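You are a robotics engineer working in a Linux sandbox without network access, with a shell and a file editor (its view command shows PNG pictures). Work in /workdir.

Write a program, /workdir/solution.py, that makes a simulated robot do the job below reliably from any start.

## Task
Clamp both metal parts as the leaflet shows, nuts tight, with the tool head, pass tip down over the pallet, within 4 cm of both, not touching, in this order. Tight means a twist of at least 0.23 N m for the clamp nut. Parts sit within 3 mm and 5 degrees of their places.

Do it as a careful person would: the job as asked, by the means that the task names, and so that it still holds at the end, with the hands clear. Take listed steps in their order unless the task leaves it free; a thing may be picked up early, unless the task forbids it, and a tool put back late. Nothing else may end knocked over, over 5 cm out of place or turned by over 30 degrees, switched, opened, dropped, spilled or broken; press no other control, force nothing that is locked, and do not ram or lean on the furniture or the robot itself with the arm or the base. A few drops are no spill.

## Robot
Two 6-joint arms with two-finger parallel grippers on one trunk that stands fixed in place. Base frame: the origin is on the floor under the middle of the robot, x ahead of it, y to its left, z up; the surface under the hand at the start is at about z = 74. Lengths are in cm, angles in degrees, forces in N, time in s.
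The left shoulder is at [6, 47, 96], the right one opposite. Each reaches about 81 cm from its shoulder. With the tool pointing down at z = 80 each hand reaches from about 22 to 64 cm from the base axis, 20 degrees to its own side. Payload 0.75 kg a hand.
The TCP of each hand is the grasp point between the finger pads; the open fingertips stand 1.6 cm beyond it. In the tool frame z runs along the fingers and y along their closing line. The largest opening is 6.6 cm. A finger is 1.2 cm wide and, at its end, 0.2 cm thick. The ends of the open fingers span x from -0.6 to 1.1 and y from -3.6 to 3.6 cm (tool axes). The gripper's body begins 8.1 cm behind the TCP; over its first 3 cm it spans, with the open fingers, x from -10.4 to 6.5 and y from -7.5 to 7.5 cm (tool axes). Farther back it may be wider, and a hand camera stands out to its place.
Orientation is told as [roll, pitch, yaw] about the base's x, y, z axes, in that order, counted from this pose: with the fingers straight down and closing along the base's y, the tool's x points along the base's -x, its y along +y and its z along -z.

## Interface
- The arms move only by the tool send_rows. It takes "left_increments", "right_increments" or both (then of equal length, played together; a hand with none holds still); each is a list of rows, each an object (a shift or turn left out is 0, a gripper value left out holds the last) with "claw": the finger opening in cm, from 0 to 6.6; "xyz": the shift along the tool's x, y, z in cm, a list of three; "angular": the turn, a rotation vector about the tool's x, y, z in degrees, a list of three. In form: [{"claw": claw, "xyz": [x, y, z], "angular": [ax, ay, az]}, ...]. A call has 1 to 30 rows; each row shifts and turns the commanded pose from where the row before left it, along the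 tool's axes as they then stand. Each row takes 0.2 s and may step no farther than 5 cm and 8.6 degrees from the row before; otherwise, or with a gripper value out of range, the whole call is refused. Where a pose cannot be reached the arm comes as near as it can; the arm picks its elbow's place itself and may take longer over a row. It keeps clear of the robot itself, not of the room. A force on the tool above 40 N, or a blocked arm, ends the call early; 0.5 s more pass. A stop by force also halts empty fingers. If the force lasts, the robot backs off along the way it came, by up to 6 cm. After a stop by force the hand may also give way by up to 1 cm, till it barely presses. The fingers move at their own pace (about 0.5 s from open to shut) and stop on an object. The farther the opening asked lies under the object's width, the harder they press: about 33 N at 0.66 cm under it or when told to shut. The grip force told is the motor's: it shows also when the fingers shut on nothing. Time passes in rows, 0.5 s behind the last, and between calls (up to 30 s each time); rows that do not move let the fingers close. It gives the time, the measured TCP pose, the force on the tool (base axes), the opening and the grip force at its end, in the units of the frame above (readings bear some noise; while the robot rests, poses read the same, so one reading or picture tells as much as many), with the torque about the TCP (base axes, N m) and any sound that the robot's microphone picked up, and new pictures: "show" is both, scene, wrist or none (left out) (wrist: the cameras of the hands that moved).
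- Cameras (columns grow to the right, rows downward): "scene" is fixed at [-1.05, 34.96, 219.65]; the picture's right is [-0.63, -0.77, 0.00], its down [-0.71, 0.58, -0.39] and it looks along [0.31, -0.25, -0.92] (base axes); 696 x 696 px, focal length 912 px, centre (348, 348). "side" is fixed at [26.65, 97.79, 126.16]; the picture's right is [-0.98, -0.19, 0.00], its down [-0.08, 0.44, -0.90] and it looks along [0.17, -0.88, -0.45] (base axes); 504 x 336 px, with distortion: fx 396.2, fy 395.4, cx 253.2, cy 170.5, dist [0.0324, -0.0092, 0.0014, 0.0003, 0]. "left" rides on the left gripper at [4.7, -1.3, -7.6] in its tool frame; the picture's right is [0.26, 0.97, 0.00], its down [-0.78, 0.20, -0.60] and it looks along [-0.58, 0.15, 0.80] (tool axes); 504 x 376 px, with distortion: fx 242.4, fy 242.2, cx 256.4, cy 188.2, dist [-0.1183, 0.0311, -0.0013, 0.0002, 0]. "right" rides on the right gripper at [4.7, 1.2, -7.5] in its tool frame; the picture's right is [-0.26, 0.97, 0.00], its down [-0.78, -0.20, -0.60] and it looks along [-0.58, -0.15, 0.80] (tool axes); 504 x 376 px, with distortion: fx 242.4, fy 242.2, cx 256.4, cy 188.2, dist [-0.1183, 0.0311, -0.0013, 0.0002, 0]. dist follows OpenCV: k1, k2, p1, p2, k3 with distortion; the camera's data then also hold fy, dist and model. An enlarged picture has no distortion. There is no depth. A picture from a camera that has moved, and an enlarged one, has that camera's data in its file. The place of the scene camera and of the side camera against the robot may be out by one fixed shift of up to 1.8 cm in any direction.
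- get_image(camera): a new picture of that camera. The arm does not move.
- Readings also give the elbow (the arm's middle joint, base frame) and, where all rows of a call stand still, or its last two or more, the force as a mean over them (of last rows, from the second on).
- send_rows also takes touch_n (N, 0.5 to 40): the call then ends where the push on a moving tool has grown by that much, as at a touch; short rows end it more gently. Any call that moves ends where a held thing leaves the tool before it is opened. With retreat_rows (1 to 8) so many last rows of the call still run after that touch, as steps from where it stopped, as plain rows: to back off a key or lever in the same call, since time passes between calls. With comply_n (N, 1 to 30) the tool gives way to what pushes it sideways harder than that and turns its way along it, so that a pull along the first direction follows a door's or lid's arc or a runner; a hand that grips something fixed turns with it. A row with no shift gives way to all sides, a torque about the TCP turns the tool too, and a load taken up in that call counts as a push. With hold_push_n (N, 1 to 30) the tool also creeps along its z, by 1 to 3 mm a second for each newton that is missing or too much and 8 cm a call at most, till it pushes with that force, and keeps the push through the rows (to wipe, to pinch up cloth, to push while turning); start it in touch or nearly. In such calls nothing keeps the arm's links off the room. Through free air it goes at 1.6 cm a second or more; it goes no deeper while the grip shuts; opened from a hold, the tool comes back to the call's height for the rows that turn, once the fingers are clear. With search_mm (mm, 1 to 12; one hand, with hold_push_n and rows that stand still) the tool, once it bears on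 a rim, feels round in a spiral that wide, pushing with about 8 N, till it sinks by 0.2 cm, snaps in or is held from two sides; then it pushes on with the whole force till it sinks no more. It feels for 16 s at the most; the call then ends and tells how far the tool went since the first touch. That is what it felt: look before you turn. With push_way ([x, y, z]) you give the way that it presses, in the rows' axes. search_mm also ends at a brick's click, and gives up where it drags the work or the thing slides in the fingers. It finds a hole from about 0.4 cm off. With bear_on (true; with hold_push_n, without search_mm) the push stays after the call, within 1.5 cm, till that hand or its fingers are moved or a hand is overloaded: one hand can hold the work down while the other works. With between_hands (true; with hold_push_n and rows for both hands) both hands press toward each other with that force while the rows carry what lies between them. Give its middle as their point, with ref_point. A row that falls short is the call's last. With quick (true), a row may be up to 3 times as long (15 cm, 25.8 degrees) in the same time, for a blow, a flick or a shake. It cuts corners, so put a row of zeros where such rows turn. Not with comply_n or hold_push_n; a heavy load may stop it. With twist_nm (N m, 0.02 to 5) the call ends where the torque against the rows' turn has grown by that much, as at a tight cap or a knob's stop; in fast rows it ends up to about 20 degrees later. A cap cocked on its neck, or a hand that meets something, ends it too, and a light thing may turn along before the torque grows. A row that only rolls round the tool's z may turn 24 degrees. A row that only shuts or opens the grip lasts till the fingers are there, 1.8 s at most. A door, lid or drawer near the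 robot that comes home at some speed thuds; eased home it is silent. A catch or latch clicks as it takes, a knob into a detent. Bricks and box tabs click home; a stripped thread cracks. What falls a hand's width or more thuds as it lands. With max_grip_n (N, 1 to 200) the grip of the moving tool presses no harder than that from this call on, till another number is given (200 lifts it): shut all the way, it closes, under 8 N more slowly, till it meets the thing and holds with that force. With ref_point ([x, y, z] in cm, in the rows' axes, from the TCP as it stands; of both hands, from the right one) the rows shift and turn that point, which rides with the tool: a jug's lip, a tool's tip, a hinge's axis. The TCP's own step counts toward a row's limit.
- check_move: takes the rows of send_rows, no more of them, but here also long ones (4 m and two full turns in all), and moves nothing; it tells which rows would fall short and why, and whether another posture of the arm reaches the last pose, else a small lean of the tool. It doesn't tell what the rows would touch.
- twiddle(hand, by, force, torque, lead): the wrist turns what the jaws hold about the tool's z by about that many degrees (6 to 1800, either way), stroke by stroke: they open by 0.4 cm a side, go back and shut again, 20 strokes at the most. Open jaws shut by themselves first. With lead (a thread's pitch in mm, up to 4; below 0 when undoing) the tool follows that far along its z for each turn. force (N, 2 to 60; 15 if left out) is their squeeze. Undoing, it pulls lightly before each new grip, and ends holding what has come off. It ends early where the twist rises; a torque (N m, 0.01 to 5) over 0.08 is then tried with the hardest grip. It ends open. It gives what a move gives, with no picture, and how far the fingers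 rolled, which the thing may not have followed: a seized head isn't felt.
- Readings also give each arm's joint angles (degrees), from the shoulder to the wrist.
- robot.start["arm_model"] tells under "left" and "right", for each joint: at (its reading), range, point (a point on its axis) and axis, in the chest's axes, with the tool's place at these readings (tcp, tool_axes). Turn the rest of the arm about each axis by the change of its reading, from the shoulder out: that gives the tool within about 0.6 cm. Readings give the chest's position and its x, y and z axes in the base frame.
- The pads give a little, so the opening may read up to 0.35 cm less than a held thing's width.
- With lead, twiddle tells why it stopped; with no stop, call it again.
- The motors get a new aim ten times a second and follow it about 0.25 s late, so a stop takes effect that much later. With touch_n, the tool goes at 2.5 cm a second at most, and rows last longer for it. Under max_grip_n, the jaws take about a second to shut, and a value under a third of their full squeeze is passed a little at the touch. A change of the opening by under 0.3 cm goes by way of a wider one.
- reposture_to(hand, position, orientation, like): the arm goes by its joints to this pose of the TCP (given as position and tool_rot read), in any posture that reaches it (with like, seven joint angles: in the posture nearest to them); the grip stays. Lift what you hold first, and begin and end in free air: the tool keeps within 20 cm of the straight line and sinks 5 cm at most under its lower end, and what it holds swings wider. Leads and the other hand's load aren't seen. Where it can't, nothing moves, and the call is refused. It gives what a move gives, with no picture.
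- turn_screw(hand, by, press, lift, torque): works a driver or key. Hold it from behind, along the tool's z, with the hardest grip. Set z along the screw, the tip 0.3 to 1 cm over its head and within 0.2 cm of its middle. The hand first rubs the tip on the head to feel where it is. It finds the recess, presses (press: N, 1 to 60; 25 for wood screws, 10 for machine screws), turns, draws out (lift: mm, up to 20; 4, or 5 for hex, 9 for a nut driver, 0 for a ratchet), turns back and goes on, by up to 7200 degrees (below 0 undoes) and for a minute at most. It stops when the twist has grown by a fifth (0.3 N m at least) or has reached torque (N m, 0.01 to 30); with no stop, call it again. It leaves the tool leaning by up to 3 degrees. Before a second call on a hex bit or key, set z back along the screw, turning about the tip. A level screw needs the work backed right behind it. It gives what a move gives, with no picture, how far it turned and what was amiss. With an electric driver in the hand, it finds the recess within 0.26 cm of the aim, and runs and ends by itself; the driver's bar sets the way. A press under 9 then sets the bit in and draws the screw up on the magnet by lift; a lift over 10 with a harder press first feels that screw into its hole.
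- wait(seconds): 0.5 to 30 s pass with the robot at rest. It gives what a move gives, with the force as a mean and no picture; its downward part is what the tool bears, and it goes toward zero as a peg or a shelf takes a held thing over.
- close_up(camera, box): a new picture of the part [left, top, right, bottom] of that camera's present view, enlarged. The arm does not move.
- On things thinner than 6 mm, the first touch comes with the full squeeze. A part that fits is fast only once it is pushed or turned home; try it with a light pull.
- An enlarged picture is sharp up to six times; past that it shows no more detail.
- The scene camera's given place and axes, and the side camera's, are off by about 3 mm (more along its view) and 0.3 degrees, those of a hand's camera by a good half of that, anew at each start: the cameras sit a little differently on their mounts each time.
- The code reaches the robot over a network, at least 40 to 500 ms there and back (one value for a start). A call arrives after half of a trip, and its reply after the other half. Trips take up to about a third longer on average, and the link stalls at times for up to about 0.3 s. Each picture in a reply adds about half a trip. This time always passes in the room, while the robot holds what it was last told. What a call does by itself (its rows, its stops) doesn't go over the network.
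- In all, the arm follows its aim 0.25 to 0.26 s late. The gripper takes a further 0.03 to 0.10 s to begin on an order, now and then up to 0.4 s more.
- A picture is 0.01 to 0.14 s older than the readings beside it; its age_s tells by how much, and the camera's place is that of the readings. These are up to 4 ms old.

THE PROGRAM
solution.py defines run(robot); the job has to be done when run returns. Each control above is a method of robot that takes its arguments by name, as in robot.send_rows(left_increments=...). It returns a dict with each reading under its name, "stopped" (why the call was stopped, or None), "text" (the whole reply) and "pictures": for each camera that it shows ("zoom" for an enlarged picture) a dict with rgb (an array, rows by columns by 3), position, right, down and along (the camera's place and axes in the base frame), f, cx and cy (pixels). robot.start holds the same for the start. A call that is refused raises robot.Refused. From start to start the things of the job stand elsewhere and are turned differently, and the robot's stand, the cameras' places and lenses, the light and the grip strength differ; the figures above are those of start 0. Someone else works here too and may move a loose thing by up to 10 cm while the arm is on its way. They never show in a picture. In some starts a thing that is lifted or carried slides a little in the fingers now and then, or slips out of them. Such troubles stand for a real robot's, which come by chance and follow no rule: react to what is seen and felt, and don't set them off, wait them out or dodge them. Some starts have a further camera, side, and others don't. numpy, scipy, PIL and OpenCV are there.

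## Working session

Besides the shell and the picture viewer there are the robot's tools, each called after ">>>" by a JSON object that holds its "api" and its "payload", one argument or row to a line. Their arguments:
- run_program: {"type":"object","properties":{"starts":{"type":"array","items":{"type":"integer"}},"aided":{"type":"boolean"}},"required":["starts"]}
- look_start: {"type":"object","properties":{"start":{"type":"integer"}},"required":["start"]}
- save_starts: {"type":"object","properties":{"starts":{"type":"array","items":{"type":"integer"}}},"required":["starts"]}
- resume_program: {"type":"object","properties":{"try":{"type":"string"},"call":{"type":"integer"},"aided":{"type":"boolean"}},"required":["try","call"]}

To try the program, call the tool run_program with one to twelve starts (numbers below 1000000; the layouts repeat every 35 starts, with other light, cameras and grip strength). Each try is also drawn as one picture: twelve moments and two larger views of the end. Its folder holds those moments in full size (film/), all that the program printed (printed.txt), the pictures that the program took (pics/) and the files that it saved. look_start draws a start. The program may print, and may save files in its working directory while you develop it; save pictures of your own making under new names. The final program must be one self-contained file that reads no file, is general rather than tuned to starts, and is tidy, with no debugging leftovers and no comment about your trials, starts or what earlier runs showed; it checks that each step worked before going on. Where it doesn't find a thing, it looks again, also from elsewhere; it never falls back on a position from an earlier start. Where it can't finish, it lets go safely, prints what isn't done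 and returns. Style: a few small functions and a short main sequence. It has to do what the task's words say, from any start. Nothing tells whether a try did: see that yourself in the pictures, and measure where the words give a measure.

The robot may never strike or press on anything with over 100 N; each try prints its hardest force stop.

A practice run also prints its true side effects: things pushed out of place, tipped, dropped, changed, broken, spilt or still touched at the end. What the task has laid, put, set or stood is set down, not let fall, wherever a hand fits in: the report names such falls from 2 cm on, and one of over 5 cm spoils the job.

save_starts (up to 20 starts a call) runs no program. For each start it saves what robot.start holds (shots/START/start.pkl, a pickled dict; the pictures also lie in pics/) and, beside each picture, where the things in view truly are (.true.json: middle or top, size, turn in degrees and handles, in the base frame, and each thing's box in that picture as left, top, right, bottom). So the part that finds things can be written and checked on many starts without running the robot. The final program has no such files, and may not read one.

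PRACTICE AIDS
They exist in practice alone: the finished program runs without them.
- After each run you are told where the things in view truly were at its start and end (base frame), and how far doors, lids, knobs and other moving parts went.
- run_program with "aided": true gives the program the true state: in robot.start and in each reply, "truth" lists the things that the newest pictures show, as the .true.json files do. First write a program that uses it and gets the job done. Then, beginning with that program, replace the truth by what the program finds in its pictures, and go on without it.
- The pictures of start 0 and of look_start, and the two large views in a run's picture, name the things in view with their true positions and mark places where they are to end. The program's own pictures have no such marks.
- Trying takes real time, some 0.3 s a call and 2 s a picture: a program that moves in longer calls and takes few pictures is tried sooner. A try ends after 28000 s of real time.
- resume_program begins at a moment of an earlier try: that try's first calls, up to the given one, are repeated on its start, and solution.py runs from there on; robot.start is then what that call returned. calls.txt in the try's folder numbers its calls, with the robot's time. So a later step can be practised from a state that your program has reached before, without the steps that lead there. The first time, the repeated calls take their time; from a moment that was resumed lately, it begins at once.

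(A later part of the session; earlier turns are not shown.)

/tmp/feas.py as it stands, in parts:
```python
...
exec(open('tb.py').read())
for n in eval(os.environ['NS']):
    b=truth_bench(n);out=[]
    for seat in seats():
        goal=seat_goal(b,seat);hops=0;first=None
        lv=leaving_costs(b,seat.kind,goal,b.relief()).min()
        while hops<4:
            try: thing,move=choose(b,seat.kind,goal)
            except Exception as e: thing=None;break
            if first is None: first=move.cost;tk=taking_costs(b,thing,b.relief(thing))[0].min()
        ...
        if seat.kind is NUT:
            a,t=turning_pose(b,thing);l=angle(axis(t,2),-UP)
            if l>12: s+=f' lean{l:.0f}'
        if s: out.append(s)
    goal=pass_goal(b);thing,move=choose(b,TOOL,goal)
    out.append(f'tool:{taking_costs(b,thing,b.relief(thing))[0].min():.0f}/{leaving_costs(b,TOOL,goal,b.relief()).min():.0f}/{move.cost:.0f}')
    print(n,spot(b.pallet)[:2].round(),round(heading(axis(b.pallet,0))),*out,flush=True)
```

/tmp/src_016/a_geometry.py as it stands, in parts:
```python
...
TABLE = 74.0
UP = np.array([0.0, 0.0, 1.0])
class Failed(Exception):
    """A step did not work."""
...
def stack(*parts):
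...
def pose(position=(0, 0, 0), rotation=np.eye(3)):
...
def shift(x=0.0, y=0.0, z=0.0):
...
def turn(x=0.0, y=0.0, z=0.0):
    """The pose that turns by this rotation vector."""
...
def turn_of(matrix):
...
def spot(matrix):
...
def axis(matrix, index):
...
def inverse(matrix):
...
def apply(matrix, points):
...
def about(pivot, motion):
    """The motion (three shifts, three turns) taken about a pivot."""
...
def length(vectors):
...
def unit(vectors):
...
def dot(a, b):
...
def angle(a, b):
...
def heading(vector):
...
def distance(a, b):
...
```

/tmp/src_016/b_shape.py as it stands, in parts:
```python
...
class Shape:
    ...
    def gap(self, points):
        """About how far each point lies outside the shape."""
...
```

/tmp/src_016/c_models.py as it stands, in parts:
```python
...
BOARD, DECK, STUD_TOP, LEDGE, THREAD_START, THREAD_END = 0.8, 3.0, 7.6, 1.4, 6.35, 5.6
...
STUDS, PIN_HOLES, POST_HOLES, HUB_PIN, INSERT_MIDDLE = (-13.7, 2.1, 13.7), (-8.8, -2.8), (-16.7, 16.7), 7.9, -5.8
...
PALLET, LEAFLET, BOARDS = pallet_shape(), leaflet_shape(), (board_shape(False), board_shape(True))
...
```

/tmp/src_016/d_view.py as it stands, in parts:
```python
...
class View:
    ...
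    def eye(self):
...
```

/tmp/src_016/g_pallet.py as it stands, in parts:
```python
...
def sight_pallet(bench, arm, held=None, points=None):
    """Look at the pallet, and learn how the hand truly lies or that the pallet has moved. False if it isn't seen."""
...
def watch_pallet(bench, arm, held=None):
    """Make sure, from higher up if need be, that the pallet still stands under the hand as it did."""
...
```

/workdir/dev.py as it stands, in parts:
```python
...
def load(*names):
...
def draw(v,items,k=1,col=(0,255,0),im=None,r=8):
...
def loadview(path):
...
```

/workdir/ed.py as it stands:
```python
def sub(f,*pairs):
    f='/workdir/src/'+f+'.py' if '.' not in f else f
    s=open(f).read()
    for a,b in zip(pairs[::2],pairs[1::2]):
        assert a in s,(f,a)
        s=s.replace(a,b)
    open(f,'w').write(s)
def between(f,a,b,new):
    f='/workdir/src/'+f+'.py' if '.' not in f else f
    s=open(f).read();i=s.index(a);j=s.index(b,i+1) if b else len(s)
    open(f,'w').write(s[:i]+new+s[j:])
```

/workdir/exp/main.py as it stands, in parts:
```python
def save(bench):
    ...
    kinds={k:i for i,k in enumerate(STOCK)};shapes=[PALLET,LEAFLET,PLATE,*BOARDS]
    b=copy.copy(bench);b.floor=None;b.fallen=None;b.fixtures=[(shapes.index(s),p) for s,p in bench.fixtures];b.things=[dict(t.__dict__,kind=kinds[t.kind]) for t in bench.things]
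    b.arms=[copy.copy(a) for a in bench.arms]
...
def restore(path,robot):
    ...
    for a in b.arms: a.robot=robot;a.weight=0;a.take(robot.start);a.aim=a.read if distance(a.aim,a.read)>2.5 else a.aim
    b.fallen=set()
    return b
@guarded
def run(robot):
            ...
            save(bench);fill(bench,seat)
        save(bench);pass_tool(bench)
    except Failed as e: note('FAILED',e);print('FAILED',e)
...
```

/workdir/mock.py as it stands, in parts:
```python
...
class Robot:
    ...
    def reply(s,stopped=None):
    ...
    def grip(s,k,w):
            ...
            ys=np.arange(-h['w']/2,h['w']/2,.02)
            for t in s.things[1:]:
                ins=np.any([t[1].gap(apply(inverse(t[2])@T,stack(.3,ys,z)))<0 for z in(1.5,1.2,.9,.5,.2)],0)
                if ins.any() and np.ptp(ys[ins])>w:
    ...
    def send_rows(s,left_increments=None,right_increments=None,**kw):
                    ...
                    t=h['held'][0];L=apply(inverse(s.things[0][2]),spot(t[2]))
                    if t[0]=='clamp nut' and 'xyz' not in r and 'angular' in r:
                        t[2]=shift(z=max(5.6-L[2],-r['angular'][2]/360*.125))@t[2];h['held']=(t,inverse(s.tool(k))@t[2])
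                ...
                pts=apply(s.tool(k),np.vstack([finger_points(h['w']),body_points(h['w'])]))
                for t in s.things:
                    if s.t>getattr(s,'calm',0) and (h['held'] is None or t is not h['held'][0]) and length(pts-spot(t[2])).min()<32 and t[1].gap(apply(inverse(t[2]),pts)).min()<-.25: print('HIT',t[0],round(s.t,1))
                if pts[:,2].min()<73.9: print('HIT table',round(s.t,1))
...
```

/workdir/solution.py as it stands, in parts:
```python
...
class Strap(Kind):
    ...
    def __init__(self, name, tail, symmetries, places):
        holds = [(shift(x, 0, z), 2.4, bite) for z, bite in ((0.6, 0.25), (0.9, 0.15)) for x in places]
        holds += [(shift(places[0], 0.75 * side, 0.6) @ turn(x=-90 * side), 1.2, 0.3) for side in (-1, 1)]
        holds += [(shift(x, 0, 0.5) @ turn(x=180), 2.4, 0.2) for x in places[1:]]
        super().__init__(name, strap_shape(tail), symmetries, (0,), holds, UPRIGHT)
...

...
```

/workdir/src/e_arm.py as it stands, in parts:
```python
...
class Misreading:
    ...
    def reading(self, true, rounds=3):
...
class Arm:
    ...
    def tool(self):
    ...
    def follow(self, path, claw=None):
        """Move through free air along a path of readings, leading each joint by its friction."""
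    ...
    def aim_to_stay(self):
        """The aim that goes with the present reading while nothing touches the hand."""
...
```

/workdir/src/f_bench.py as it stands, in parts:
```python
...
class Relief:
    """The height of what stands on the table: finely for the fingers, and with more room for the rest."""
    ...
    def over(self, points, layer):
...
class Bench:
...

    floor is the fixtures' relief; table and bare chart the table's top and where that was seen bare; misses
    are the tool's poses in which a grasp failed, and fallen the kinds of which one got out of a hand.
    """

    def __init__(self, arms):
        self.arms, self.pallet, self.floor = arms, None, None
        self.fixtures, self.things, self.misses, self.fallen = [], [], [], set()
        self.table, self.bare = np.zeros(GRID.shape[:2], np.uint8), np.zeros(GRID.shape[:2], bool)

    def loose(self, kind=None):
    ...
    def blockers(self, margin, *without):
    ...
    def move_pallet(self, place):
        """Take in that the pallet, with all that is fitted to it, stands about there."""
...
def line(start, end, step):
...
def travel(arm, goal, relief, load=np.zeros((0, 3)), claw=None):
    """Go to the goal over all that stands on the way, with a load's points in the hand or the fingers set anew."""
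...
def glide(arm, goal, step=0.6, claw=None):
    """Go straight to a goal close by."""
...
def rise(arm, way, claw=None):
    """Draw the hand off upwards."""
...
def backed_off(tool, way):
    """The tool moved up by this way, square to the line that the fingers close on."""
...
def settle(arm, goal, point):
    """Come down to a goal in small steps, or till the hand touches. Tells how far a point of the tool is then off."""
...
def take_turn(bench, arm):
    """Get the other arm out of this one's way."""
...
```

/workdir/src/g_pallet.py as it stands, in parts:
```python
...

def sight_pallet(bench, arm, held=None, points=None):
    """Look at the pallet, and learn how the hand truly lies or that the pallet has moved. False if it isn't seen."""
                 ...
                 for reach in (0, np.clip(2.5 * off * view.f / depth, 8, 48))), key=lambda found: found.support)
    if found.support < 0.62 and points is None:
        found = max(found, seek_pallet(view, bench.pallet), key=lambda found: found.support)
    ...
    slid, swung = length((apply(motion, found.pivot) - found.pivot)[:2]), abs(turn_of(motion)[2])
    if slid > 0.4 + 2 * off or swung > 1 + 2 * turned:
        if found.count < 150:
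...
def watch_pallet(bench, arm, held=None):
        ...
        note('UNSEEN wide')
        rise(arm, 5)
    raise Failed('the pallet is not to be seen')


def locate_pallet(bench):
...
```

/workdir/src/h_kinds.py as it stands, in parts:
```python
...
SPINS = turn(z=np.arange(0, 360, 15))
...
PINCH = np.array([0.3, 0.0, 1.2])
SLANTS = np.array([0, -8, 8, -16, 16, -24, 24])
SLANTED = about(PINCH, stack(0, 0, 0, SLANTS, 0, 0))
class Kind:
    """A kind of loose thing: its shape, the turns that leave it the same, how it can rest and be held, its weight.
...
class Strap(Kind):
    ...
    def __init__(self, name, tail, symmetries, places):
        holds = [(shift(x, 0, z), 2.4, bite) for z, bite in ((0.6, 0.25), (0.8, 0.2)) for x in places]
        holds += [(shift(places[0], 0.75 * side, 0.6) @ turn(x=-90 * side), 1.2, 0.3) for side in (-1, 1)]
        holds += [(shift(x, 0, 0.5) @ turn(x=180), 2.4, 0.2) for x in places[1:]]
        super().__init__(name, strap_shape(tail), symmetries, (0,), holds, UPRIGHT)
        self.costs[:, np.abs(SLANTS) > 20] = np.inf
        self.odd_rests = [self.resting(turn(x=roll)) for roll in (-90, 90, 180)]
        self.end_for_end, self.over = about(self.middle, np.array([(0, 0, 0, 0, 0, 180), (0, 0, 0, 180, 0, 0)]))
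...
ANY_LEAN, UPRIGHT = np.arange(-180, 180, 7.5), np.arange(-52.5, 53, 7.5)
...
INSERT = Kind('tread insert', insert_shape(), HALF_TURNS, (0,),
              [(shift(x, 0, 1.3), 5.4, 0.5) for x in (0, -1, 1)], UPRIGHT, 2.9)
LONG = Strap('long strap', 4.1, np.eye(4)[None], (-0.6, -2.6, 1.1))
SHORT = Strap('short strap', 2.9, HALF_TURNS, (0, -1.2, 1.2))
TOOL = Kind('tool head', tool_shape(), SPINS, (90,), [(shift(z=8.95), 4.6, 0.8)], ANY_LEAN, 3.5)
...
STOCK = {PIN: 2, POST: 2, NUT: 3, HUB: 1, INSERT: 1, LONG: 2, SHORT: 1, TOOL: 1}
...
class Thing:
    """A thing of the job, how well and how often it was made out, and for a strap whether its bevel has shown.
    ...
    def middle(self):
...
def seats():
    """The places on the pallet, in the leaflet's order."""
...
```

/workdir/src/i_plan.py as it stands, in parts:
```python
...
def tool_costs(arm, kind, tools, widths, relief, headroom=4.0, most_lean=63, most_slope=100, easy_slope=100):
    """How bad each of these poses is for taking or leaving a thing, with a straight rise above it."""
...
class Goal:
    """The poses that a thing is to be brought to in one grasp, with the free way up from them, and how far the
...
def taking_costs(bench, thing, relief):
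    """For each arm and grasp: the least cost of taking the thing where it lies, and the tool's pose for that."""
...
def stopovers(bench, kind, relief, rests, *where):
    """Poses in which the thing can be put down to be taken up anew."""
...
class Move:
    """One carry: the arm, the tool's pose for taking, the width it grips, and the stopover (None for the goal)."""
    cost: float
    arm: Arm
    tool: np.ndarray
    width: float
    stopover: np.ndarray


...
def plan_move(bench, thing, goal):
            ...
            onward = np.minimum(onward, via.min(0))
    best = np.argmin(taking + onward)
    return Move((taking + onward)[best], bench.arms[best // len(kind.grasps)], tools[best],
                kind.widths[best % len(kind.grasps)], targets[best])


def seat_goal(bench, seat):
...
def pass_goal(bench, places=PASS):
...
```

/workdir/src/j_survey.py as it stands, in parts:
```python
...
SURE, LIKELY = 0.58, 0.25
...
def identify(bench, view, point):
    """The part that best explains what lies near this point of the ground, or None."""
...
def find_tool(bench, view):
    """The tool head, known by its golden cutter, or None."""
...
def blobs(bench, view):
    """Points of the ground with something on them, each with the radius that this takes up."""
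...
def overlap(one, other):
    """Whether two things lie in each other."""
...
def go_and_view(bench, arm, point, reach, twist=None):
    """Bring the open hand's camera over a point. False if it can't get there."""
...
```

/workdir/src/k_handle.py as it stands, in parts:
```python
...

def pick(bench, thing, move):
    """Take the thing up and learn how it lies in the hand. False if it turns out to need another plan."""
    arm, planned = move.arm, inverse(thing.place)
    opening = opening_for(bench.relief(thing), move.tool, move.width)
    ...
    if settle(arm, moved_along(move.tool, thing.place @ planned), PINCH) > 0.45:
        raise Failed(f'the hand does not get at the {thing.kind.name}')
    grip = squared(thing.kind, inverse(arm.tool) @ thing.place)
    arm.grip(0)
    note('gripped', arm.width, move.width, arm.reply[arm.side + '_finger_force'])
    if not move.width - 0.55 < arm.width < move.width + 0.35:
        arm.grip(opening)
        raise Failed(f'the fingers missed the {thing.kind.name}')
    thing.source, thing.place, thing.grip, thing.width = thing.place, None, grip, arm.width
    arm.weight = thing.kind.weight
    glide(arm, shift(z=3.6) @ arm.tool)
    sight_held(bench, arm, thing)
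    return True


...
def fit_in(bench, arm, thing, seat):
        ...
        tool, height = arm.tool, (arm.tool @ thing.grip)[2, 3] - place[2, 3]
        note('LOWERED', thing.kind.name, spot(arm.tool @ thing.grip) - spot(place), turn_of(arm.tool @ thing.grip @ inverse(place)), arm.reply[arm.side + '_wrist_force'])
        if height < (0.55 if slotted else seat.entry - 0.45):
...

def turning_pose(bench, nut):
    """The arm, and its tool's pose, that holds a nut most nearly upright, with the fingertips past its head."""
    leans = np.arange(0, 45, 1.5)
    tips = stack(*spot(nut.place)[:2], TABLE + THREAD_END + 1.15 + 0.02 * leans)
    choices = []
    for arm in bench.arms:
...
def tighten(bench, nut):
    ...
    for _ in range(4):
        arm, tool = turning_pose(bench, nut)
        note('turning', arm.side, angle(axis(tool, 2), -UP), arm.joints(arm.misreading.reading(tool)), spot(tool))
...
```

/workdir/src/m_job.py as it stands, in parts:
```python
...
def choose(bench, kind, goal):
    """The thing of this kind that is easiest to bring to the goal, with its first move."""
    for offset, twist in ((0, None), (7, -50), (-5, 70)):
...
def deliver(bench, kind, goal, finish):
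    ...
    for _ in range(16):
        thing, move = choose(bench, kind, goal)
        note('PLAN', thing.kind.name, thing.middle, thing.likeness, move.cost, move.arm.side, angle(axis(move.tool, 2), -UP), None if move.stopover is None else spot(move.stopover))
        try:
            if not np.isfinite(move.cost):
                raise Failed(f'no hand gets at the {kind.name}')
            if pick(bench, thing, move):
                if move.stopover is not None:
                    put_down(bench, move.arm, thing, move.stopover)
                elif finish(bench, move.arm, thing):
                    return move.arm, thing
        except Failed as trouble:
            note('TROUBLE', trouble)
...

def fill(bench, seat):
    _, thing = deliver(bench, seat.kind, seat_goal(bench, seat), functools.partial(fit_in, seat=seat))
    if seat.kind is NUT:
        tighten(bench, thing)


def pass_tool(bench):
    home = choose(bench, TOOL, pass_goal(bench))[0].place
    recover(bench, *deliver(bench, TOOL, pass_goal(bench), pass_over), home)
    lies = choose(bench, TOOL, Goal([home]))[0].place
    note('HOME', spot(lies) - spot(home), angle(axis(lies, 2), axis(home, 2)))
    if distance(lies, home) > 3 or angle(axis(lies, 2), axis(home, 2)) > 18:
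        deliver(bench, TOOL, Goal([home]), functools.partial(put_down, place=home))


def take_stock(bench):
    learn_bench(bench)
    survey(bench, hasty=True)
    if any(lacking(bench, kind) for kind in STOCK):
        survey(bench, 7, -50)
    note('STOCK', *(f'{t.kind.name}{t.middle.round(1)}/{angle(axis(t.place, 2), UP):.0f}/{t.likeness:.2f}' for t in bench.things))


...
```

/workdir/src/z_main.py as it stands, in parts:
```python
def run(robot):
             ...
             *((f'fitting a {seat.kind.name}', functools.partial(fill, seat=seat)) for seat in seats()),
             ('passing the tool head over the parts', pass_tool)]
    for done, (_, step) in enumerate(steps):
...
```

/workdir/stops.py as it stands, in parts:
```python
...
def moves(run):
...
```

```bash
cd /workdir; grep "survey \[ \(57.00 -38\|57.00 -54\|68.00 -38\|68.00 -54\|60.50 -45\|71.50 -45\)" runs/016_start27/log.txt | head -8; cat > /tmp/x.py <<'EOF'
from dev import *; load()
note=lambda *a,**k:None
import re
exec(open('exp/main.py').read().split('@guarded')[0]);exec(open('tb.py').read())
R=truth_bench(27).arms[0].robot
import glob
b=restore(sorted(glob.glob('runs/016_start27/state/*'))[-1],R);ims=[]
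L=[l for l in open('runs/016_start27/log.txt') if re.search(r'survey \[ (57.00 -38|57.00 -54|68.00 -38|68.00 -54|60.50 -45|71.50 -45)',l)][:6]
for l in L:
    v=loadview('runs/016_start27/dbg/%03d.pkl'%int(l.split('#')[1]));items=[]
    for c,r in blobs(b,v):
        if length(c[:2]-(63,-43))<10:
            t=identify(b,v,c);print(l.split('#')[1].strip(),c.round(1),round(r,1),*((t.kind.name,t.middle.round(1),round(t.likeness,2),t.place[2,2].round()) if t else ()))
            if t: items.append((t.kind.shape,t.place))
    ims.append(draw(v,items))
cv2.imwrite('/tmp/m.png',np.vstack([np.hstack(ims[:3]),np.hstack((ims+ims)[3:6])]))
EOF
python3 - < /tmp/x.py
```

```text
[73 126s] survey [ 57.00 -38.00  74.00] 0.79 #39
[75 130s] survey [ 68.00 -38.00  74.00]  #40
[78 134s] survey [ 68.00 -54.00  74.00] 0.03 #42
[81 140s] survey [ 57.00 -54.00  74.00] 0.31 #45
[195 298s] survey [ 60.50 -45.00  74.00] 0.73 #123
[197 302s] survey [ 71.50 -45.00  74.00] 0.58 #124
[1018 1698s] survey [ 57.00 -38.00  74.00] 0.78 #345
[1020 1702s] survey [ 68.00 -38.00  74.00]  #346
39 [ 63.9 -42.   74. ] 7.7
40 [ 65.  -40.7  74. ] 6.2
42 [ 65.  -40.7  74. ] 6.5 clamp nut [ 63.4 -45.1  75.3] 0.44 -1.0
45 [ 61.3 -44.9  74. ] 3.4 heel post [ 63.  -45.9  75.3] 0.33 1.0
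123 [ 64.  -42.2  74. ] 7.6 clamp nut [ 63.3 -45.4  75.3] 0.3 -1.0
124 [ 63.8 -42.   74. ] 7.4 clamp nut [ 63.3 -45.   75.3] 0.28 -1.0
```

View /tmp/m.png

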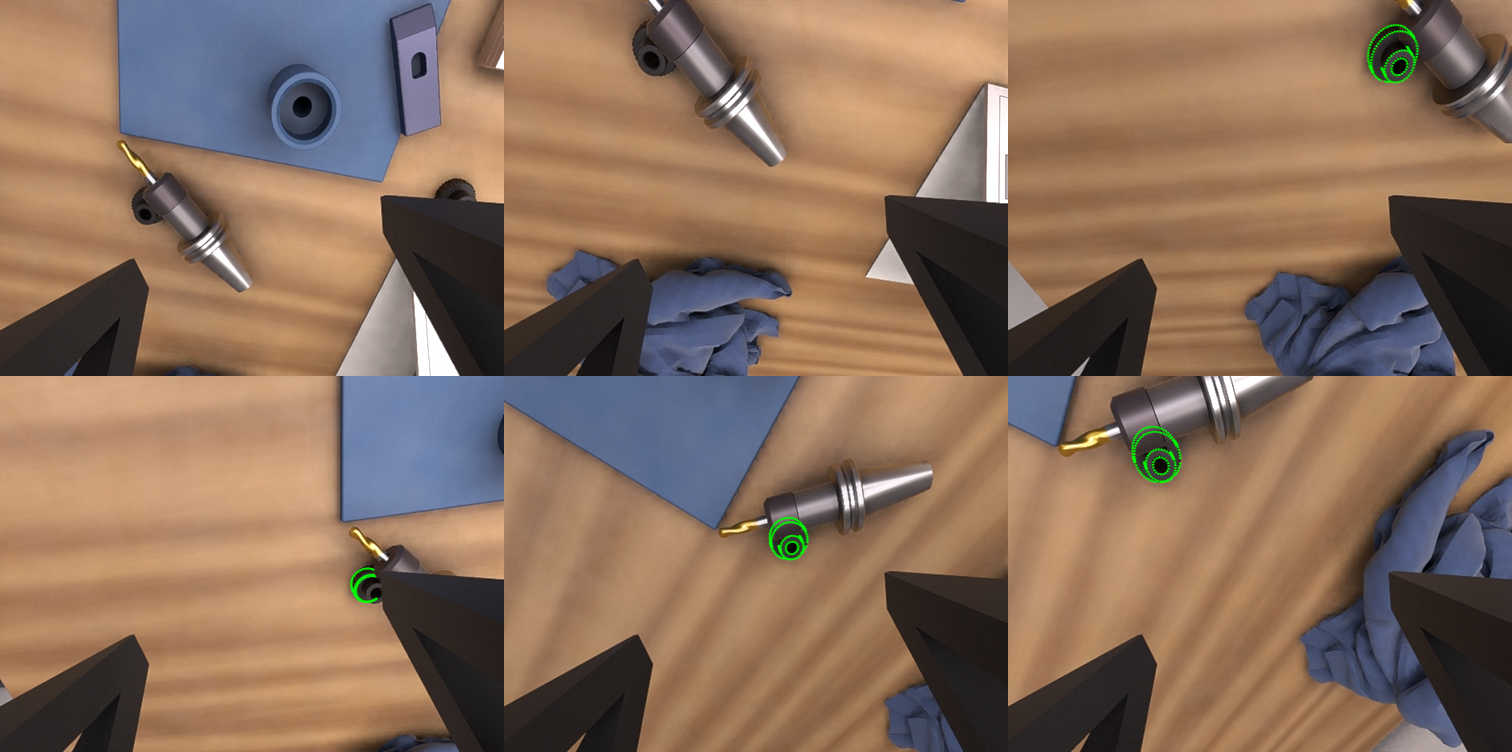

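```bash
cd /workdir; cat > /tmp/x.py <<'EOF'
from dev import *; load()
note=lambda *a,**k:None
import re
exec(open('exp/main.py').read().split('@guarded')[0]);exec(open('tb.py').read())
R=truth_bench(27).arms[0].robot
import glob
b=restore(sorted(glob.glob('runs/016_start27/state/*'))[-1],R);ims=[];tool=b.loose(TOOL)[0]
L=[l for l in open('runs/016_start27/log.txt') if re.search(r'survey \[ (5[4-9]|6.|7.)\.\d\d -(29|3|4|5)',l)][:16]
for l in L:
    v=loadview('runs/016_start27/dbg/%03d.pkl'%int(l.split('#')[1]));items=[]
    t=find_tool(b,v)
    if t is not None and t.likeness>SURE: v.blockers.append((TOOL.shape,t.place,.1))
    B=[(c,r) for c,r in blobs(b,v) if length(c[:2]-(63,-43))<10]
    v.blockers.append((TOOL.shape,tool.place,.1))
    for c,r in B:
        t=identify(b,v,c);print(l.split('#')[1].strip(),c.round(1),round(r,1),*((t.kind.name,t.middle.round(1),round(t.likeness,2),t.place[2,2].round(),overlap(t,tool)) if t else ()))
EOF
python3 - < /tmp/x.py
```

```text
39 [ 63.5 -45.5  74. ] 1.2 clamp nut [ 63.4 -45.4  75.3] 0.3 -1.0 False
40 [ 65.  -40.7  74. ] 6.2
42 [ 65.  -40.7  74. ] 6.5 clamp nut [ 63.4 -45.   75.3] 0.44 -1.0 True
45 [ 61.3 -44.9  74. ] 3.4 heel post [ 63.  -45.9  75.3] 0.37 1.0 False
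117 [ 65.2 -41.3  74. ] 5.8
118 [ 65.9 -40.3  74. ] 4.6 dowel pin [ 82.8 -32.9  75.3] 0.3 1.0 False
123 [ 63.3 -45.3  74. ] 1.3 clamp nut [ 63.3 -45.4  75.3] 0.31 -1.0 False
124 [ 63.3 -44.8  74. ] 1.4
345 [ 63.5 -45.7  74. ] 1.2 clamp nut [ 63.4 -45.6  75.3] 0.3 -1.0 False
346 [ 64.9 -41.1  74. ] 6.4 clamp nut [ 63.3 -45.4  75.3] 0.34 -1.0 False
347 [ 65.1 -40.8  74. ] 6.6 clamp nut [ 63.3 -45.4  75.3] 0.52 -1.0 False
349 [ 61.  -44.5  74. ] 3.6 clamp nut [ 62.8 -45.7  75.3] 0.35 1.0 True
368 [ 63.1 -45.5  74. ] 1.4 clamp nut [ 63.3 -45.5  75.3] 0.47 -1.0 False
369 [ 64.1 -42.3  74. ] 7.7
371 [ 62.8 -43.7  74. ] 5.4 clamp nut [ 63.4 -45.3  75.3] 0.58 -1.0 False
372 [ 63.1 -43.3  74. ] 5.5 clamp nut [ 63.2 -45.3  75.3] 0.32 -1.0 True
```

```bash
cd /workdir; cat > src/l_room.py <<'EOF'


# ---------------------------------------------------------------- drawing things to where a hand gets at them

TOOL_ENDS = Kind(TOOL.name, TOOL.shape, SPINS, (), [(shift(z=6.6), 2.5, 0.6), (shift(z=11.3), 2.7, 0.6)], ANY_LEAN)
RAKES = {kind: [Kind(kind.name, kind.shape, np.eye(4)[None], (), [(shift(kind.middle[0], y, 0.5) @ turn(z=90), 1.4, 0)],
                     UPRIGHT) for y in (-3.1, 3.1)] for kind in (LONG, SHORT)}


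def is_raked(thing):
    """Whether the thing is drawn with both fingertips behind it, and not pinched between them."""
    return thing.kind in RAKES and thing.place[2, 2] > 0.8


def tugs(bench, thing):
    """The moves that draw a thing a little along the ground, straight or in a curve."""
    relief = bench.relief(thing)
    for handle in RAKES[thing.kind] if is_raked(thing) else [TOOL_ENDS if thing.kind is TOOL else thing.kind]:
        move = cheapest(bench, handle, *taking_costs(bench, Thing(handle, thing.place), relief))
        ahead = unit((thing.middle - apply(move.tool, PINCH)) * (1, 1, 0))
        if is_raked(thing):
            strokes = [np.r_[way * ahead, 0, 0, yaw] for way in (3.5, 5, 6.5) for yaw in range(-60, 61, 30)]
        else:
            strokes = [np.r_[apply(turn(z=yaw), 3.5 * ahead), 0, 0, 0] for yaw in range(0, 360, 45)]
        for stroke in strokes if np.isfinite(move.cost) else ():
            motions = np.array([np.linalg.matrix_power(about(thing.middle, stroke / 8), k) for k in range(1, 9)])
            swept = apply(motions @ thing.place, thing.kind.points)
            if min(relief.over(swept, relief.sure).min(), relief.over(swept[3:], relief.height).min()) > -0.3:
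                costs = tool_costs(move.arm, handle, motions[3::4] @ move.tool, np.full(2, move.width), relief)
                yield replace(move, cost=max(move.cost, *costs), motions=motions)


def plan_tug(bench, thing):
    """The thing, or a neighbour, with the tug after which the thing is much easier to take; None if there is none."""
    def hardness():
        return min(taking_costs(bench, thing, bench.relief(thing))[0].min(), 60)

    least, best = hardness() - 5, None
    for moved in bench.loose() if least > 7 else ():
        place = moved.place
        if length(moved.middle - thing.middle) < moved.kind.radius + thing.kind.radius + 2:
            for move in list(tugs(bench, moved)):
                moved.place = move.motions[-1] @ place
                cost, moved.place = hardness() + move.cost / 2, place
                if cost < least:
                    least, best = cost, (moved, move)
    note('TUG', least, *((best[0].kind.name, best[1].cost, apply(best[1].motions[-1], best[0].middle) - best[0].middle, turn_of(best[1].motions[-1])) if best else ())) if least > 7 or best else None
    return best


def tug(bench, thing, move):
    arm = move.arm
    if reach_for(bench, thing, move):
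        opening = arm.width
        if not is_raked(thing):
            arm.grip(0)
        arm.follow(arm.misreading.reading(move.motions @ arm.tool))
        note('tugged', arm.width, spot(arm.tool) - spot(move.motions[-1] @ move.tool), arm.reply[arm.side + '_wrist_force'])
        arm.grip(opening)
        rise(arm, 4)
        seek_anew(bench, thing, apply(move.motions[-1], thing.middle))


def remoteness(bench, pallet):
    """How far the farthest of the studs and parts is from the nearer shoulder, with the pallet in this pose."""
    points = apply(pallet, stack([*STUDS, INSERT_MIDDLE, HUB_PIN], 0, 0))
    return np.max(np.min([length((points - arm.shoulder)[:, :2]) for arm in bench.arms], 0) + (0, 0, 0, 1, 0))


def draw_pallet_in(bench):
    """Draw a pallet that stands at the end of the arms' reach a little nearer, by its middle stud."""
    if remoteness(bench, bench.pallet) < 65:
        return
    others = Relief(bench.fixtures[1:] + [(thing.kind.shape, thing.place) for thing in bench.loose()])
    outline, shares = apply(bench.pallet, PALLET.points) * (1, 1, 0) + TABLE * UP, np.linspace(0.4, 1, 5)[:, None, None]
    ways = [apply(turn(z=yaw), (-way, 0, 0)) for way in (3.6, 2.4) for yaw in range(-40, 41, 10)]
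    way = min(ways, key=lambda way: remoteness(bench, pose(way) @ bench.pallet)
              + 3 * (others.over(outline + shares * way, others.height).min() < -0.2))
    arm, tool = upright_pose(bench, apply(bench.pallet, (STUDS[1], 0, STUD_TOP - 1.6)), 0)
    grasp = inverse(bench.pallet) @ tool
    note('DRAG', remoteness(bench, bench.pallet), way, arm.side, angle(axis(tool, 2), -UP))
    take_turn(bench, arm)
    travel(arm, backed_off(tool, 5), bench.relief(), claw=3.5)
    watch_pallet(bench, arm)
    settle(arm, bench.pallet @ grasp, PADS)
    arm.grip(0)
    start = arm.tool
    for _ in range(4):
        if arm.width > 0.3 and length((spot(start) + way - spot(arm.tool))[:2]) > 0.4:
            arm.follow(line(arm.read, arm.misreading.reading(pose(way) @ start), 0.4))
            note('dragged', arm.width, spot(arm.tool) - spot(start), arm.reply[arm.side + '_wrist_force'])
    bench.move_pallet(pose(spot(arm.tool) - spot(start)) @ bench.pallet)
    arm.grip(3.5)
    arm.aim = arm.aim_to_stay()
    rise(arm, 5)
    find_pallet_anew(bench, arm)
EOF
cat > /tmp/x.py <<'EOF'
from ed import *
sub('i_plan','''    """One carry: the arm, the tool's pose for taking, the width it grips, and the stopover (None for the goal)."""
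    cost: float
    arm: Arm
    tool: np.ndarray
    width: float
    stopover: np.ndarray
''','''    """One move of a thing: the arm, the tool's pose for taking, and the width that it grips.

    It ends at the goal, unless it has a stopover, or motions by which the thing is only drawn along the ground.
    """
    cost: float
    arm: Arm
    tool: np.ndarray
    width: float
    stopover: np.ndarray = None
    motions: np.ndarray = None


def cheapest(bench, kind, costs, tools, stopovers=None):
    """The best of the moves that are listed for each arm and grasp."""
    best = costs.argmin()
    arm, grasp = divmod(best, len(kind.grasps))
    return Move(costs[best], bench.arms[arm], tools[best], kind.widths[grasp], stopovers and stopovers[best])
''','''    best = np.argmin(taking + onward)
    return Move((taking + onward)[best], bench.arms[best // len(kind.grasps)], tools[best],
                kind.widths[best % len(kind.grasps)], targets[best])
''','''    return cheapest(bench, kind, taking + onward, tools, targets)
''','def cheapest(bench, kind, costs, tools, stopovers=None):','def cheapest(bench, kind, costs, tools, targets=None):','stopovers and stopovers[best]','targets and targets[best]')
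sub('k_handle','''def pick(bench, thing, move):
    """Take the thing up and learn how it lies in the hand. False if it turns out to need another plan."""
''','''def reach_for(bench, thing, move):
    """Set the open fingers down by the thing. False if it turns out to need another plan."""
''','''        raise Failed(f'the hand does not get at the {thing.kind.name}')
    grip = squared(''','''        raise Failed(f'the hand does not get at the {thing.kind.name}')
    return True


def pick(bench, thing, move):
    """Take the thing up, with the fingers set down by it, and learn how it lies in the hand."""
    arm, opening = move.arm, move.arm.width
    grip = squared(''','''    thing.source, thing.place, thing.grip, thing.width = thing.place, None, grip, arm.width
    arm.weight = thing.kind.weight
    glide(arm, shift(z=3.6) @ arm.tool)
    sight_held(bench, arm, thing)
    return True
''','''    bench.homes.setdefault(thing.kind, thing.place)
    thing.source, thing.place, thing.grip, thing.width = thing.place, None, grip, arm.width
    arm.weight = thing.kind.weight
    glide(arm, shift(z=3.6) @ arm.tool)
    sight_held(bench, arm, thing)
''','''def turning_pose(bench, nut):
    """The arm, and its tool's pose, that holds a nut most nearly upright, with the fingertips past its head."""
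    leans = np.arange(0, 45, 1.5)
    tips = stack(*spot(nut.place)[:2], TABLE + THREAD_END + 1.15 + 0.02 * leans)
''','''def upright_pose(bench, point):
    """The arm, and its tool's pose, that points most nearly straight down with the fingertips at a point."""
    leans = np.arange(0, 45, 1.5)
    tips = point + np.outer(0.02 * leans, UP)
''','arm, tool = turning_pose(bench, nut)','arm, tool = upright_pose(bench, stack(*spot(nut.place)[:2], TABLE + THREAD_END + 1.15))')
sub('l_room','STUD_TOP - 1.6)), 0)','STUD_TOP - 2.2)))','''    arm = move.arm
    if reach_for(bench, thing, move):
        opening = arm.width
        if not is_raked(thing):
            arm.grip(0)
        arm.follow(arm.misreading.reading(move.motions @ arm.tool))
        note('tugged', arm.width, spot(arm.tool) - spot(move.motions[-1] @ move.tool), arm.reply[arm.side + '_wrist_force'])
        arm.grip(opening)
        rise(arm, 4)
        seek_anew(bench, thing, apply(move.motions[-1], thing.middle))
''','''    """Draw the thing along, with the fingers set down by it, and find it anew."""
    arm, opening = move.arm, move.arm.width
    if not is_raked(thing):
        arm.grip(0)
    arm.follow(arm.misreading.reading(move.motions @ arm.tool))
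    note('tugged', arm.width, spot(arm.tool) - spot(move.motions[-1] @ move.tool), arm.reply[arm.side + '_wrist_force'])
    arm.grip(opening)
    rise(arm, 4)
    seek_anew(bench, thing, apply(move.motions[-1], thing.middle))
''','''    rise(arm, 5)
    find_pallet_anew(bench, arm)
''','''    rise(arm, 5)
    go_and_view(bench, arm, apply(bench.pallet, (0, 0, DECK)), 28)
    sight_pallet(bench, arm, moved=True)
''')
sub('g_pallet','def sight_pallet(bench, arm, held=None, points=None):','def sight_pallet(bench, arm, held=None, points=None, moved=False):',
'if found.support < 0.62 and points is None:','if moved or found.support < 0.62 and points is None:',
'if slid > 0.4 + 2 * off or swung > 1 + 2 * turned:','if moved or slid > 0.4 + 2 * off or swung > 1 + 2 * turned:')
sub('f_bench','''    are the tool's poses in which a grasp failed, and fallen the kinds of which one got out of a hand.
''','''    are the tool's poses in which a grasp failed, fallen the kinds of which one got out of a hand, and homes the
    poses from which the first of each kind was taken.
''','''self.fixtures, self.things, self.misses, self.fallen = [], [], [], set()''','''self.fixtures, self.things, self.misses, self.fallen, self.homes = [], [], [], set(), {}''')
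sub('m_job','''    """The thing of this kind that is easiest to bring to the goal, with its first move."""''',
'''    """The thing of this kind that is easiest to bring to the goal, with its first move."""''',
'''        thing, move = choose(bench, kind, goal)
        note(''','''        thing, move = choose(bench, kind, goal)
        thing, move = plan_tug(bench, thing) or (thing, move)
        note(''','''            if pick(bench, thing, move):
                if move.stopover is not None:
                    put_down(bench, move.arm, thing, move.stopover)
                elif finish(bench, move.arm, thing):
                    return move.arm, thing
''','''            if not reach_for(bench, thing, move):
                continue
            if move.motions is not None:
                tug(bench, thing, move)
                continue
            pick(bench, thing, move)
            if move.stopover is not None:
                put_down(bench, move.arm, thing, move.stopover)
            elif finish(bench, move.arm, thing):
                return move.arm, thing
''','''def fill(bench, seat):
''','''def fill(bench, seat):
    if seat.kind is INSERT:
        draw_pallet_in(bench)
''')
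between('m_job','def pass_tool','def take_stock','''def pass_tool(bench):
    recover(bench, *deliver(bench, TOOL, pass_goal(bench), pass_over), bench.homes[TOOL])


def return_tool(bench):
    """Bring the tool head back to where it lay, unless it is there or that takes awkward moves."""
    goal = Goal([bench.homes[TOOL]])
    tool, move = choose(bench, TOOL, goal)
    note('HOME', spot(tool.place) - spot(goal.places[0]), angle(axis(tool.place, 2), axis(goal.places[0], 2)), move.cost)
    if distance(tool.place, goal.places[0]) > 3 or angle(axis(tool.place, 2), axis(goal.places[0], 2)) > 18:
        if move.cost > 35:
            raise Failed('no hand gets back to where the tool head lay')
        deliver(bench, TOOL, goal, functools.partial(put_down, place=goal.places[0]))


''')
sub('z_main',"""('passing the tool head over the parts', pass_tool)]""","""('passing the tool head over the parts', pass_tool), ('putting the tool head back', return_tool)]""")
sub('/workdir/exp/main.py','save(bench);pass_tool(bench)','save(bench);pass_tool(bench);save(bench);return_tool(bench)','b.floor=None;b.fallen=None;','b.floor=None;b.fallen=None;b.homes={kinds[k]:p for k,p in b.homes.items()};','    b.fallen=set()\n','    b.fallen=set();b.homes={list(STOCK)[k]:p for k,p in getattr(b,"homes",{}).items()}\n')
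EOF
python3 - < /tmp/x.py; head -20 src/a_geometry.py
```

```text
"""Set up a machining pallet as its leaflet shows, then pass the tool head over it.

The hand cameras do all the measuring: drawn models of the pallet and the parts are fitted to the edges in
their pictures. Lengths are in cm, angles in degrees, and a pose is a 4 x 4 matrix or a stack of them.
"""
import copy
import functools
import itertools
from dataclasses import dataclass

import cv2
import numpy as np
from scipy.optimize import lsq_linear
from scipy.spatial import ConvexHull
from scipy.spatial.transform import Rotation

cv2.setNumThreads(1)
TABLE = 74.0
UP = np.array([0.0, 0.0, 1.0])
```

```bash
cd /workdir; cat > /tmp/x.py <<'EOF'
from ed import *
sub('a_geometry','from dataclasses import dataclass','from dataclasses import dataclass, replace')
sub('/workdir/mock.py','            for t in s.things[1:]:\n                ins=','            for t in s.things[1:]+s.things[:1]:\n                ins=',
"                    if t[0]=='clamp nut' and 'xyz' not in r","""                    if t[0]=='pallet':
                        D=pose((spot(s.tool(k)@h['held'][1])-spot(t[2]))*(1,1,0))
                        for o in [o for o in s.things if (abs(apply(inverse(t[2]),spot(o[2]))[:2])<(19,3)).all()]: o[2]=D@o[2]
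                    elif t[0]=='clamp nut' and 'xyz' not in r""",
"                for t in s.things:\n                    if s.t>getattr","""                if h.get('push'):
                    t,g=h['push'];N=s.tool(k)@g
                    if N[2,3]>t[2][2,3]+.7: h['push']=None;s.calm=s.t+1
                    else: t[2]=pose((*spot(N)[:2],t[2][2,3]))@turn(z=heading(axis(N,0)));s.calm=s.t+1
                elif h['held'] is None:
                    for t in s.things:
                        if 'strap' in t[0] and abs(dot(axis(t[2],0),axis(s.tool(k),1)))>.8 and t[1].gap(apply(inverse(t[2]),pts)).min()<0: h['push']=(t,inverse(s.tool(k))@t[2]);print('RAKE',round(s.t))
                for t in s.things:
                    if s.t>getattr""")
sub('/tmp/feas.py',"""            try: thing,move=choose(b,seat.kind,goal)
""","""            try:
                thing,move=choose(b,seat.kind,goal);c0=move.cost;tg=plan_tug(b,thing)
                if tg: out.append(tugged(*tg,c0));hops+=1;continue
""","for n in eval(","""def tugged(t,m,c0):
    d=apply(m.motions[-1],t.middle)-t.middle;t.place=m.motions[-1]@t.place
    return f'TUG({t.kind.name.split()[-1]} was{c0:.0f} c{m.cost:.0f} d{d[0]:.1f},{d[1]:.1f} y{turn_of(m.motions[-1])[2]:.0f})'
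for n in eval(""","a,t=turning_pose(b,thing)","a,t=upright_pose(b,stack(*spot(thing.place)[:2],TABLE+THREAD_END+1.15))",
"        goal=seat_goal(b,seat);hops","        if seat.kind is INSERT and remoteness(b,b.pallet)>65: out.append('DRAG');b.move_pallet(shift(-3.5,.6)@b.pallet)\n        goal=seat_goal(b,seat);hops",
"goal=pass_goal(b);thing,move=choose(b,TOOL,goal)\n","goal=pass_goal(b);thing,move=choose(b,TOOL,goal);tg=plan_tug(b,thing)\n    if tg: out.append(tugged(*tg,move.cost));thing,move=choose(b,TOOL,goal)\n")
EOF
python3 - < /tmp/x.py; time (NS='range(0,32,2)' python3 - < /tmp/feas.py > /tmp/f0.txt 2>&1 & NS='range(1,32,2)' python3 - < /tmp/feas.py > /tmp/f1.txt 2>&1; wait); cat /tmp/f0.txt /tmp/f1.txt | sort -n
```

```text
0 [44.  5.] -90 tool:9/3/18
1 [35. -0.] -91 tool:0/1/5
2 [34. 10.] 91 tool:0/0/11
3 [ 42. -11.] -90 bla:0/0/20 tool:3/0/10
4 [44.  4.] -88 TUG(head was26 c3 d0.5,3.5 y0) tool:10/4/19
5 [44.  5.] -90 nut:0/0/17 tool:0/3/8
6 [44. -9.] -88 nut:0/0/17 TUG(head was26 c2 d1.7,-3.1 y0) tool:1/1/10
7 [43. -6.] -90 tool:11/1/20
8 [44. -1.] -94 tool:2/4/7
9 [42. -5.] -91 str:13/0/17 tool:13/2/27
10 [41. -6.] -90 bla:0/0/12 str:12/0/12 tool:4/1/12
11 [44.  5.] -90 tool:4/3/12
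12 [ 42. -10.] -93 tool:0/0/4
13 [49. -1.] -94 str:8/1/8  lean14 tool:1/7/14
14 [45. 10.] -87 TUG(head wasinf c1 d1.4,-3.2 y0) tool:0/1/9
15 [45. -1.] -92 str:6/0/8 tool:0/5/6
16 [47.  6.] -78 str:6/0/11 tool:0/5/10
17 [49.  1.] -85 TUG(pin was23 c16 d-2.8,2.2 y0) str:6/0/8  lean16 tool:1/8/12
18 [48.  0.] -90  lean14 tool:4/7/14
19 [ 51. -10.] -92 pin:10/0/15  lean16 tool:1/2/5
20 [44.  6.] -91 TUG(head wasinf c2 d-3.0,1.8 y0) tool:1/2/9
21 [41.  9.] -85 tool:6/1/21
22 [47.  5.] -88 TUG(head wasinf c4 d-0.7,-3.4 y0) tool:2/5/11
23 [42. 10.] -90 tool:1/1/14
24 [46. -5.] -103 DRAG tool:1/3/10
25 [44. -5.] -90 str:24/0/25 tool:0/2/5
26 [53.  1.] 92 DRAG ins:0/5/10 pos:0/0/14  lean21 TUG(head wasinf c4 d-1.9,-3.0 y0) tool:2/9/17
27 [44. -5.] -90 bla:0/0/13 nut:0/0/18 TUG(head was39 c0 d-0.1,3.5 y0) nut:0/0/17 tool:4/2/13
28 [44.  5.] -90 TUG(strap wasinf c6 d-4.1,-4.9 y30) tool:12/3/22
29 [50.  6.] 79 tool:0/4/11
30 [44.  5.] -90 tool:0/3/8
31 [44. -0.] -90 tool:0/5/10
real	3m45.539s
user	6m23.392s
sys	0m2.302s
```

```bash
cd /workdir; cat > /tmp/x.py <<'EOF'
from ed import *
sub('h_kinds','''for z, bite in ((0.6, 0.25), (0.8, 0.2)) for x in places]
''','''for z, bite in ((0.6, 0.25), (0.9, 0.15)) for x in places]
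        holds += [(shift(places[0], 0, 0.8), 2.4, 0.2)]
''',"""        self.costs[:, np.abs(SLANTS) > 20] = np.inf
""","""        bites = [[max(self.shape.gap(apply(grasp @ slanted, stack((0, 0.3, 0.6), side * (width / 2 - 0.25), 1.35))).min()
                      for side in (-1, 1)) < 0 for slanted in SLANTED] for grasp, width in zip(self.grasps, self.widths)]
        self.costs[~np.array(bites) & (np.abs(SLANTS) > 10)] = np.inf
""")
sub('l_room',"""        if length(moved.middle - thing.middle) < moved.kind.radius + thing.kind.radius + 2:
""","""        near = length(moved.middle - thing.middle) < moved.kind.radius + thing.kind.radius + 2
        if near and (moved is not thing or is_raked(thing) or thing.kind is TOOL):
""")
EOF
python3 - < /tmp/x.py; cat > /tmp/x.py <<'EOF'
from dev import *; load()
note=lambda *a,**k:None
exec(open('tb.py').read())
g=LONG.grasps;tip=apply(g,(.3,0,1.6))
for i in range(len(g)):
    if abs(tip[i,0]+.6)<.3 and abs(angle(axis(g[i],2),-UP))<1: print(tip[i].round(2),LONG.costs[i].round(1))
for n,si in ((3,3),(27,3),(5,10),(26,4)):
    b=truth_bench(n)
    for seat in seats()[:si]:
        t,m=choose(b,seat.kind,seat_goal(b,seat)) if seat.kind is seats()[si].kind else (b.loose(seat.kind)[0],0);t.place=b.pallet@seat.place;t.fitted=True
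    seat=seats()[si]
    for _ in range(5):
        t,m=choose(b,seat.kind,seat_goal(b,seat));print(n,t.kind.name,t.middle.round(),round(m.cost,1),m.arm.side,angle(axis(m.tool,2),-UP).round(),None if m.stopover is None else (spot(m.stopover).round(),m.stopover[2,2].round()))
        if m.stopover is None: break
        t.place=m.stopover
EOF
python3 - < /tmp/x.py;  (NS='(28,14,10)' python3 - < /tmp/feas.py > /tmp/f0.txt 2>&1 & NS='(9,25,17,13)' python3 - < /tmp/feas.py > /tmp/f1.txt 2>&1; wait); cat /tmp/f0.txt /tmp/f1.txt | sort -n
```

```text
[-0.6   0.    0.35] [0.  0.6 0.6 2.6 2.6 5.8 5.8]
[-0.6   0.    0.35] [0.  0.6 0.6 2.6 2.6 5.8 5.8]
[-0.6   0.    0.75] [2.2 2.8 2.8 inf inf inf inf]
[-0.6   0.    0.75] [2.2 2.8 2.8 inf inf inf inf]
[-0.6  0.   0.6] [3.5 4.1 4.1 6.1 6.1 inf inf]
[-0.6  0.   0.6] [3.5 4.1 4.1 6.1 6.1 inf inf]
3 hub blank [59. 23. 77.] 19.6 left 38.0 (array([56.,  0., 74.]), np.float64(1.0))
3 hub blank [56.  0. 76.] 7.4 right 38.0 None
27 hub blank [61. 34. 77.] 12.6 left 38.0 None
5 clamp nut [ 60. -18.  75.] 1.6 right 23.0 None
26 heel post [55. 52. 75.] 3.9 left 0.0 (array([35.,  4., 74.]), np.float64(1.0))
26 heel post [35.  4. 75.] 0.8 right 15.0 None
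9 [42. -5.] -91 str:9/0/11 tool:13/2/27
10 [41. -6.] -90 bla:0/0/12 str:8/0/10 tool:4/1/12
13 [49. -1.] -94 str:7/1/8  lean14 tool:1/7/14
14 [45. 10.] -87 str:11/0/14 tool:0/1/10
17 [49.  1.] -85 pin:16/0/23 str:6/0/8  lean16 tool:1/8/12
25 [44. -5.] -90 str:18/0/18 tool:0/2/5
28 [44.  5.] -90 TUG(strap was33 c6 d-4.1,-4.9 y30) tool:12/3/22
```

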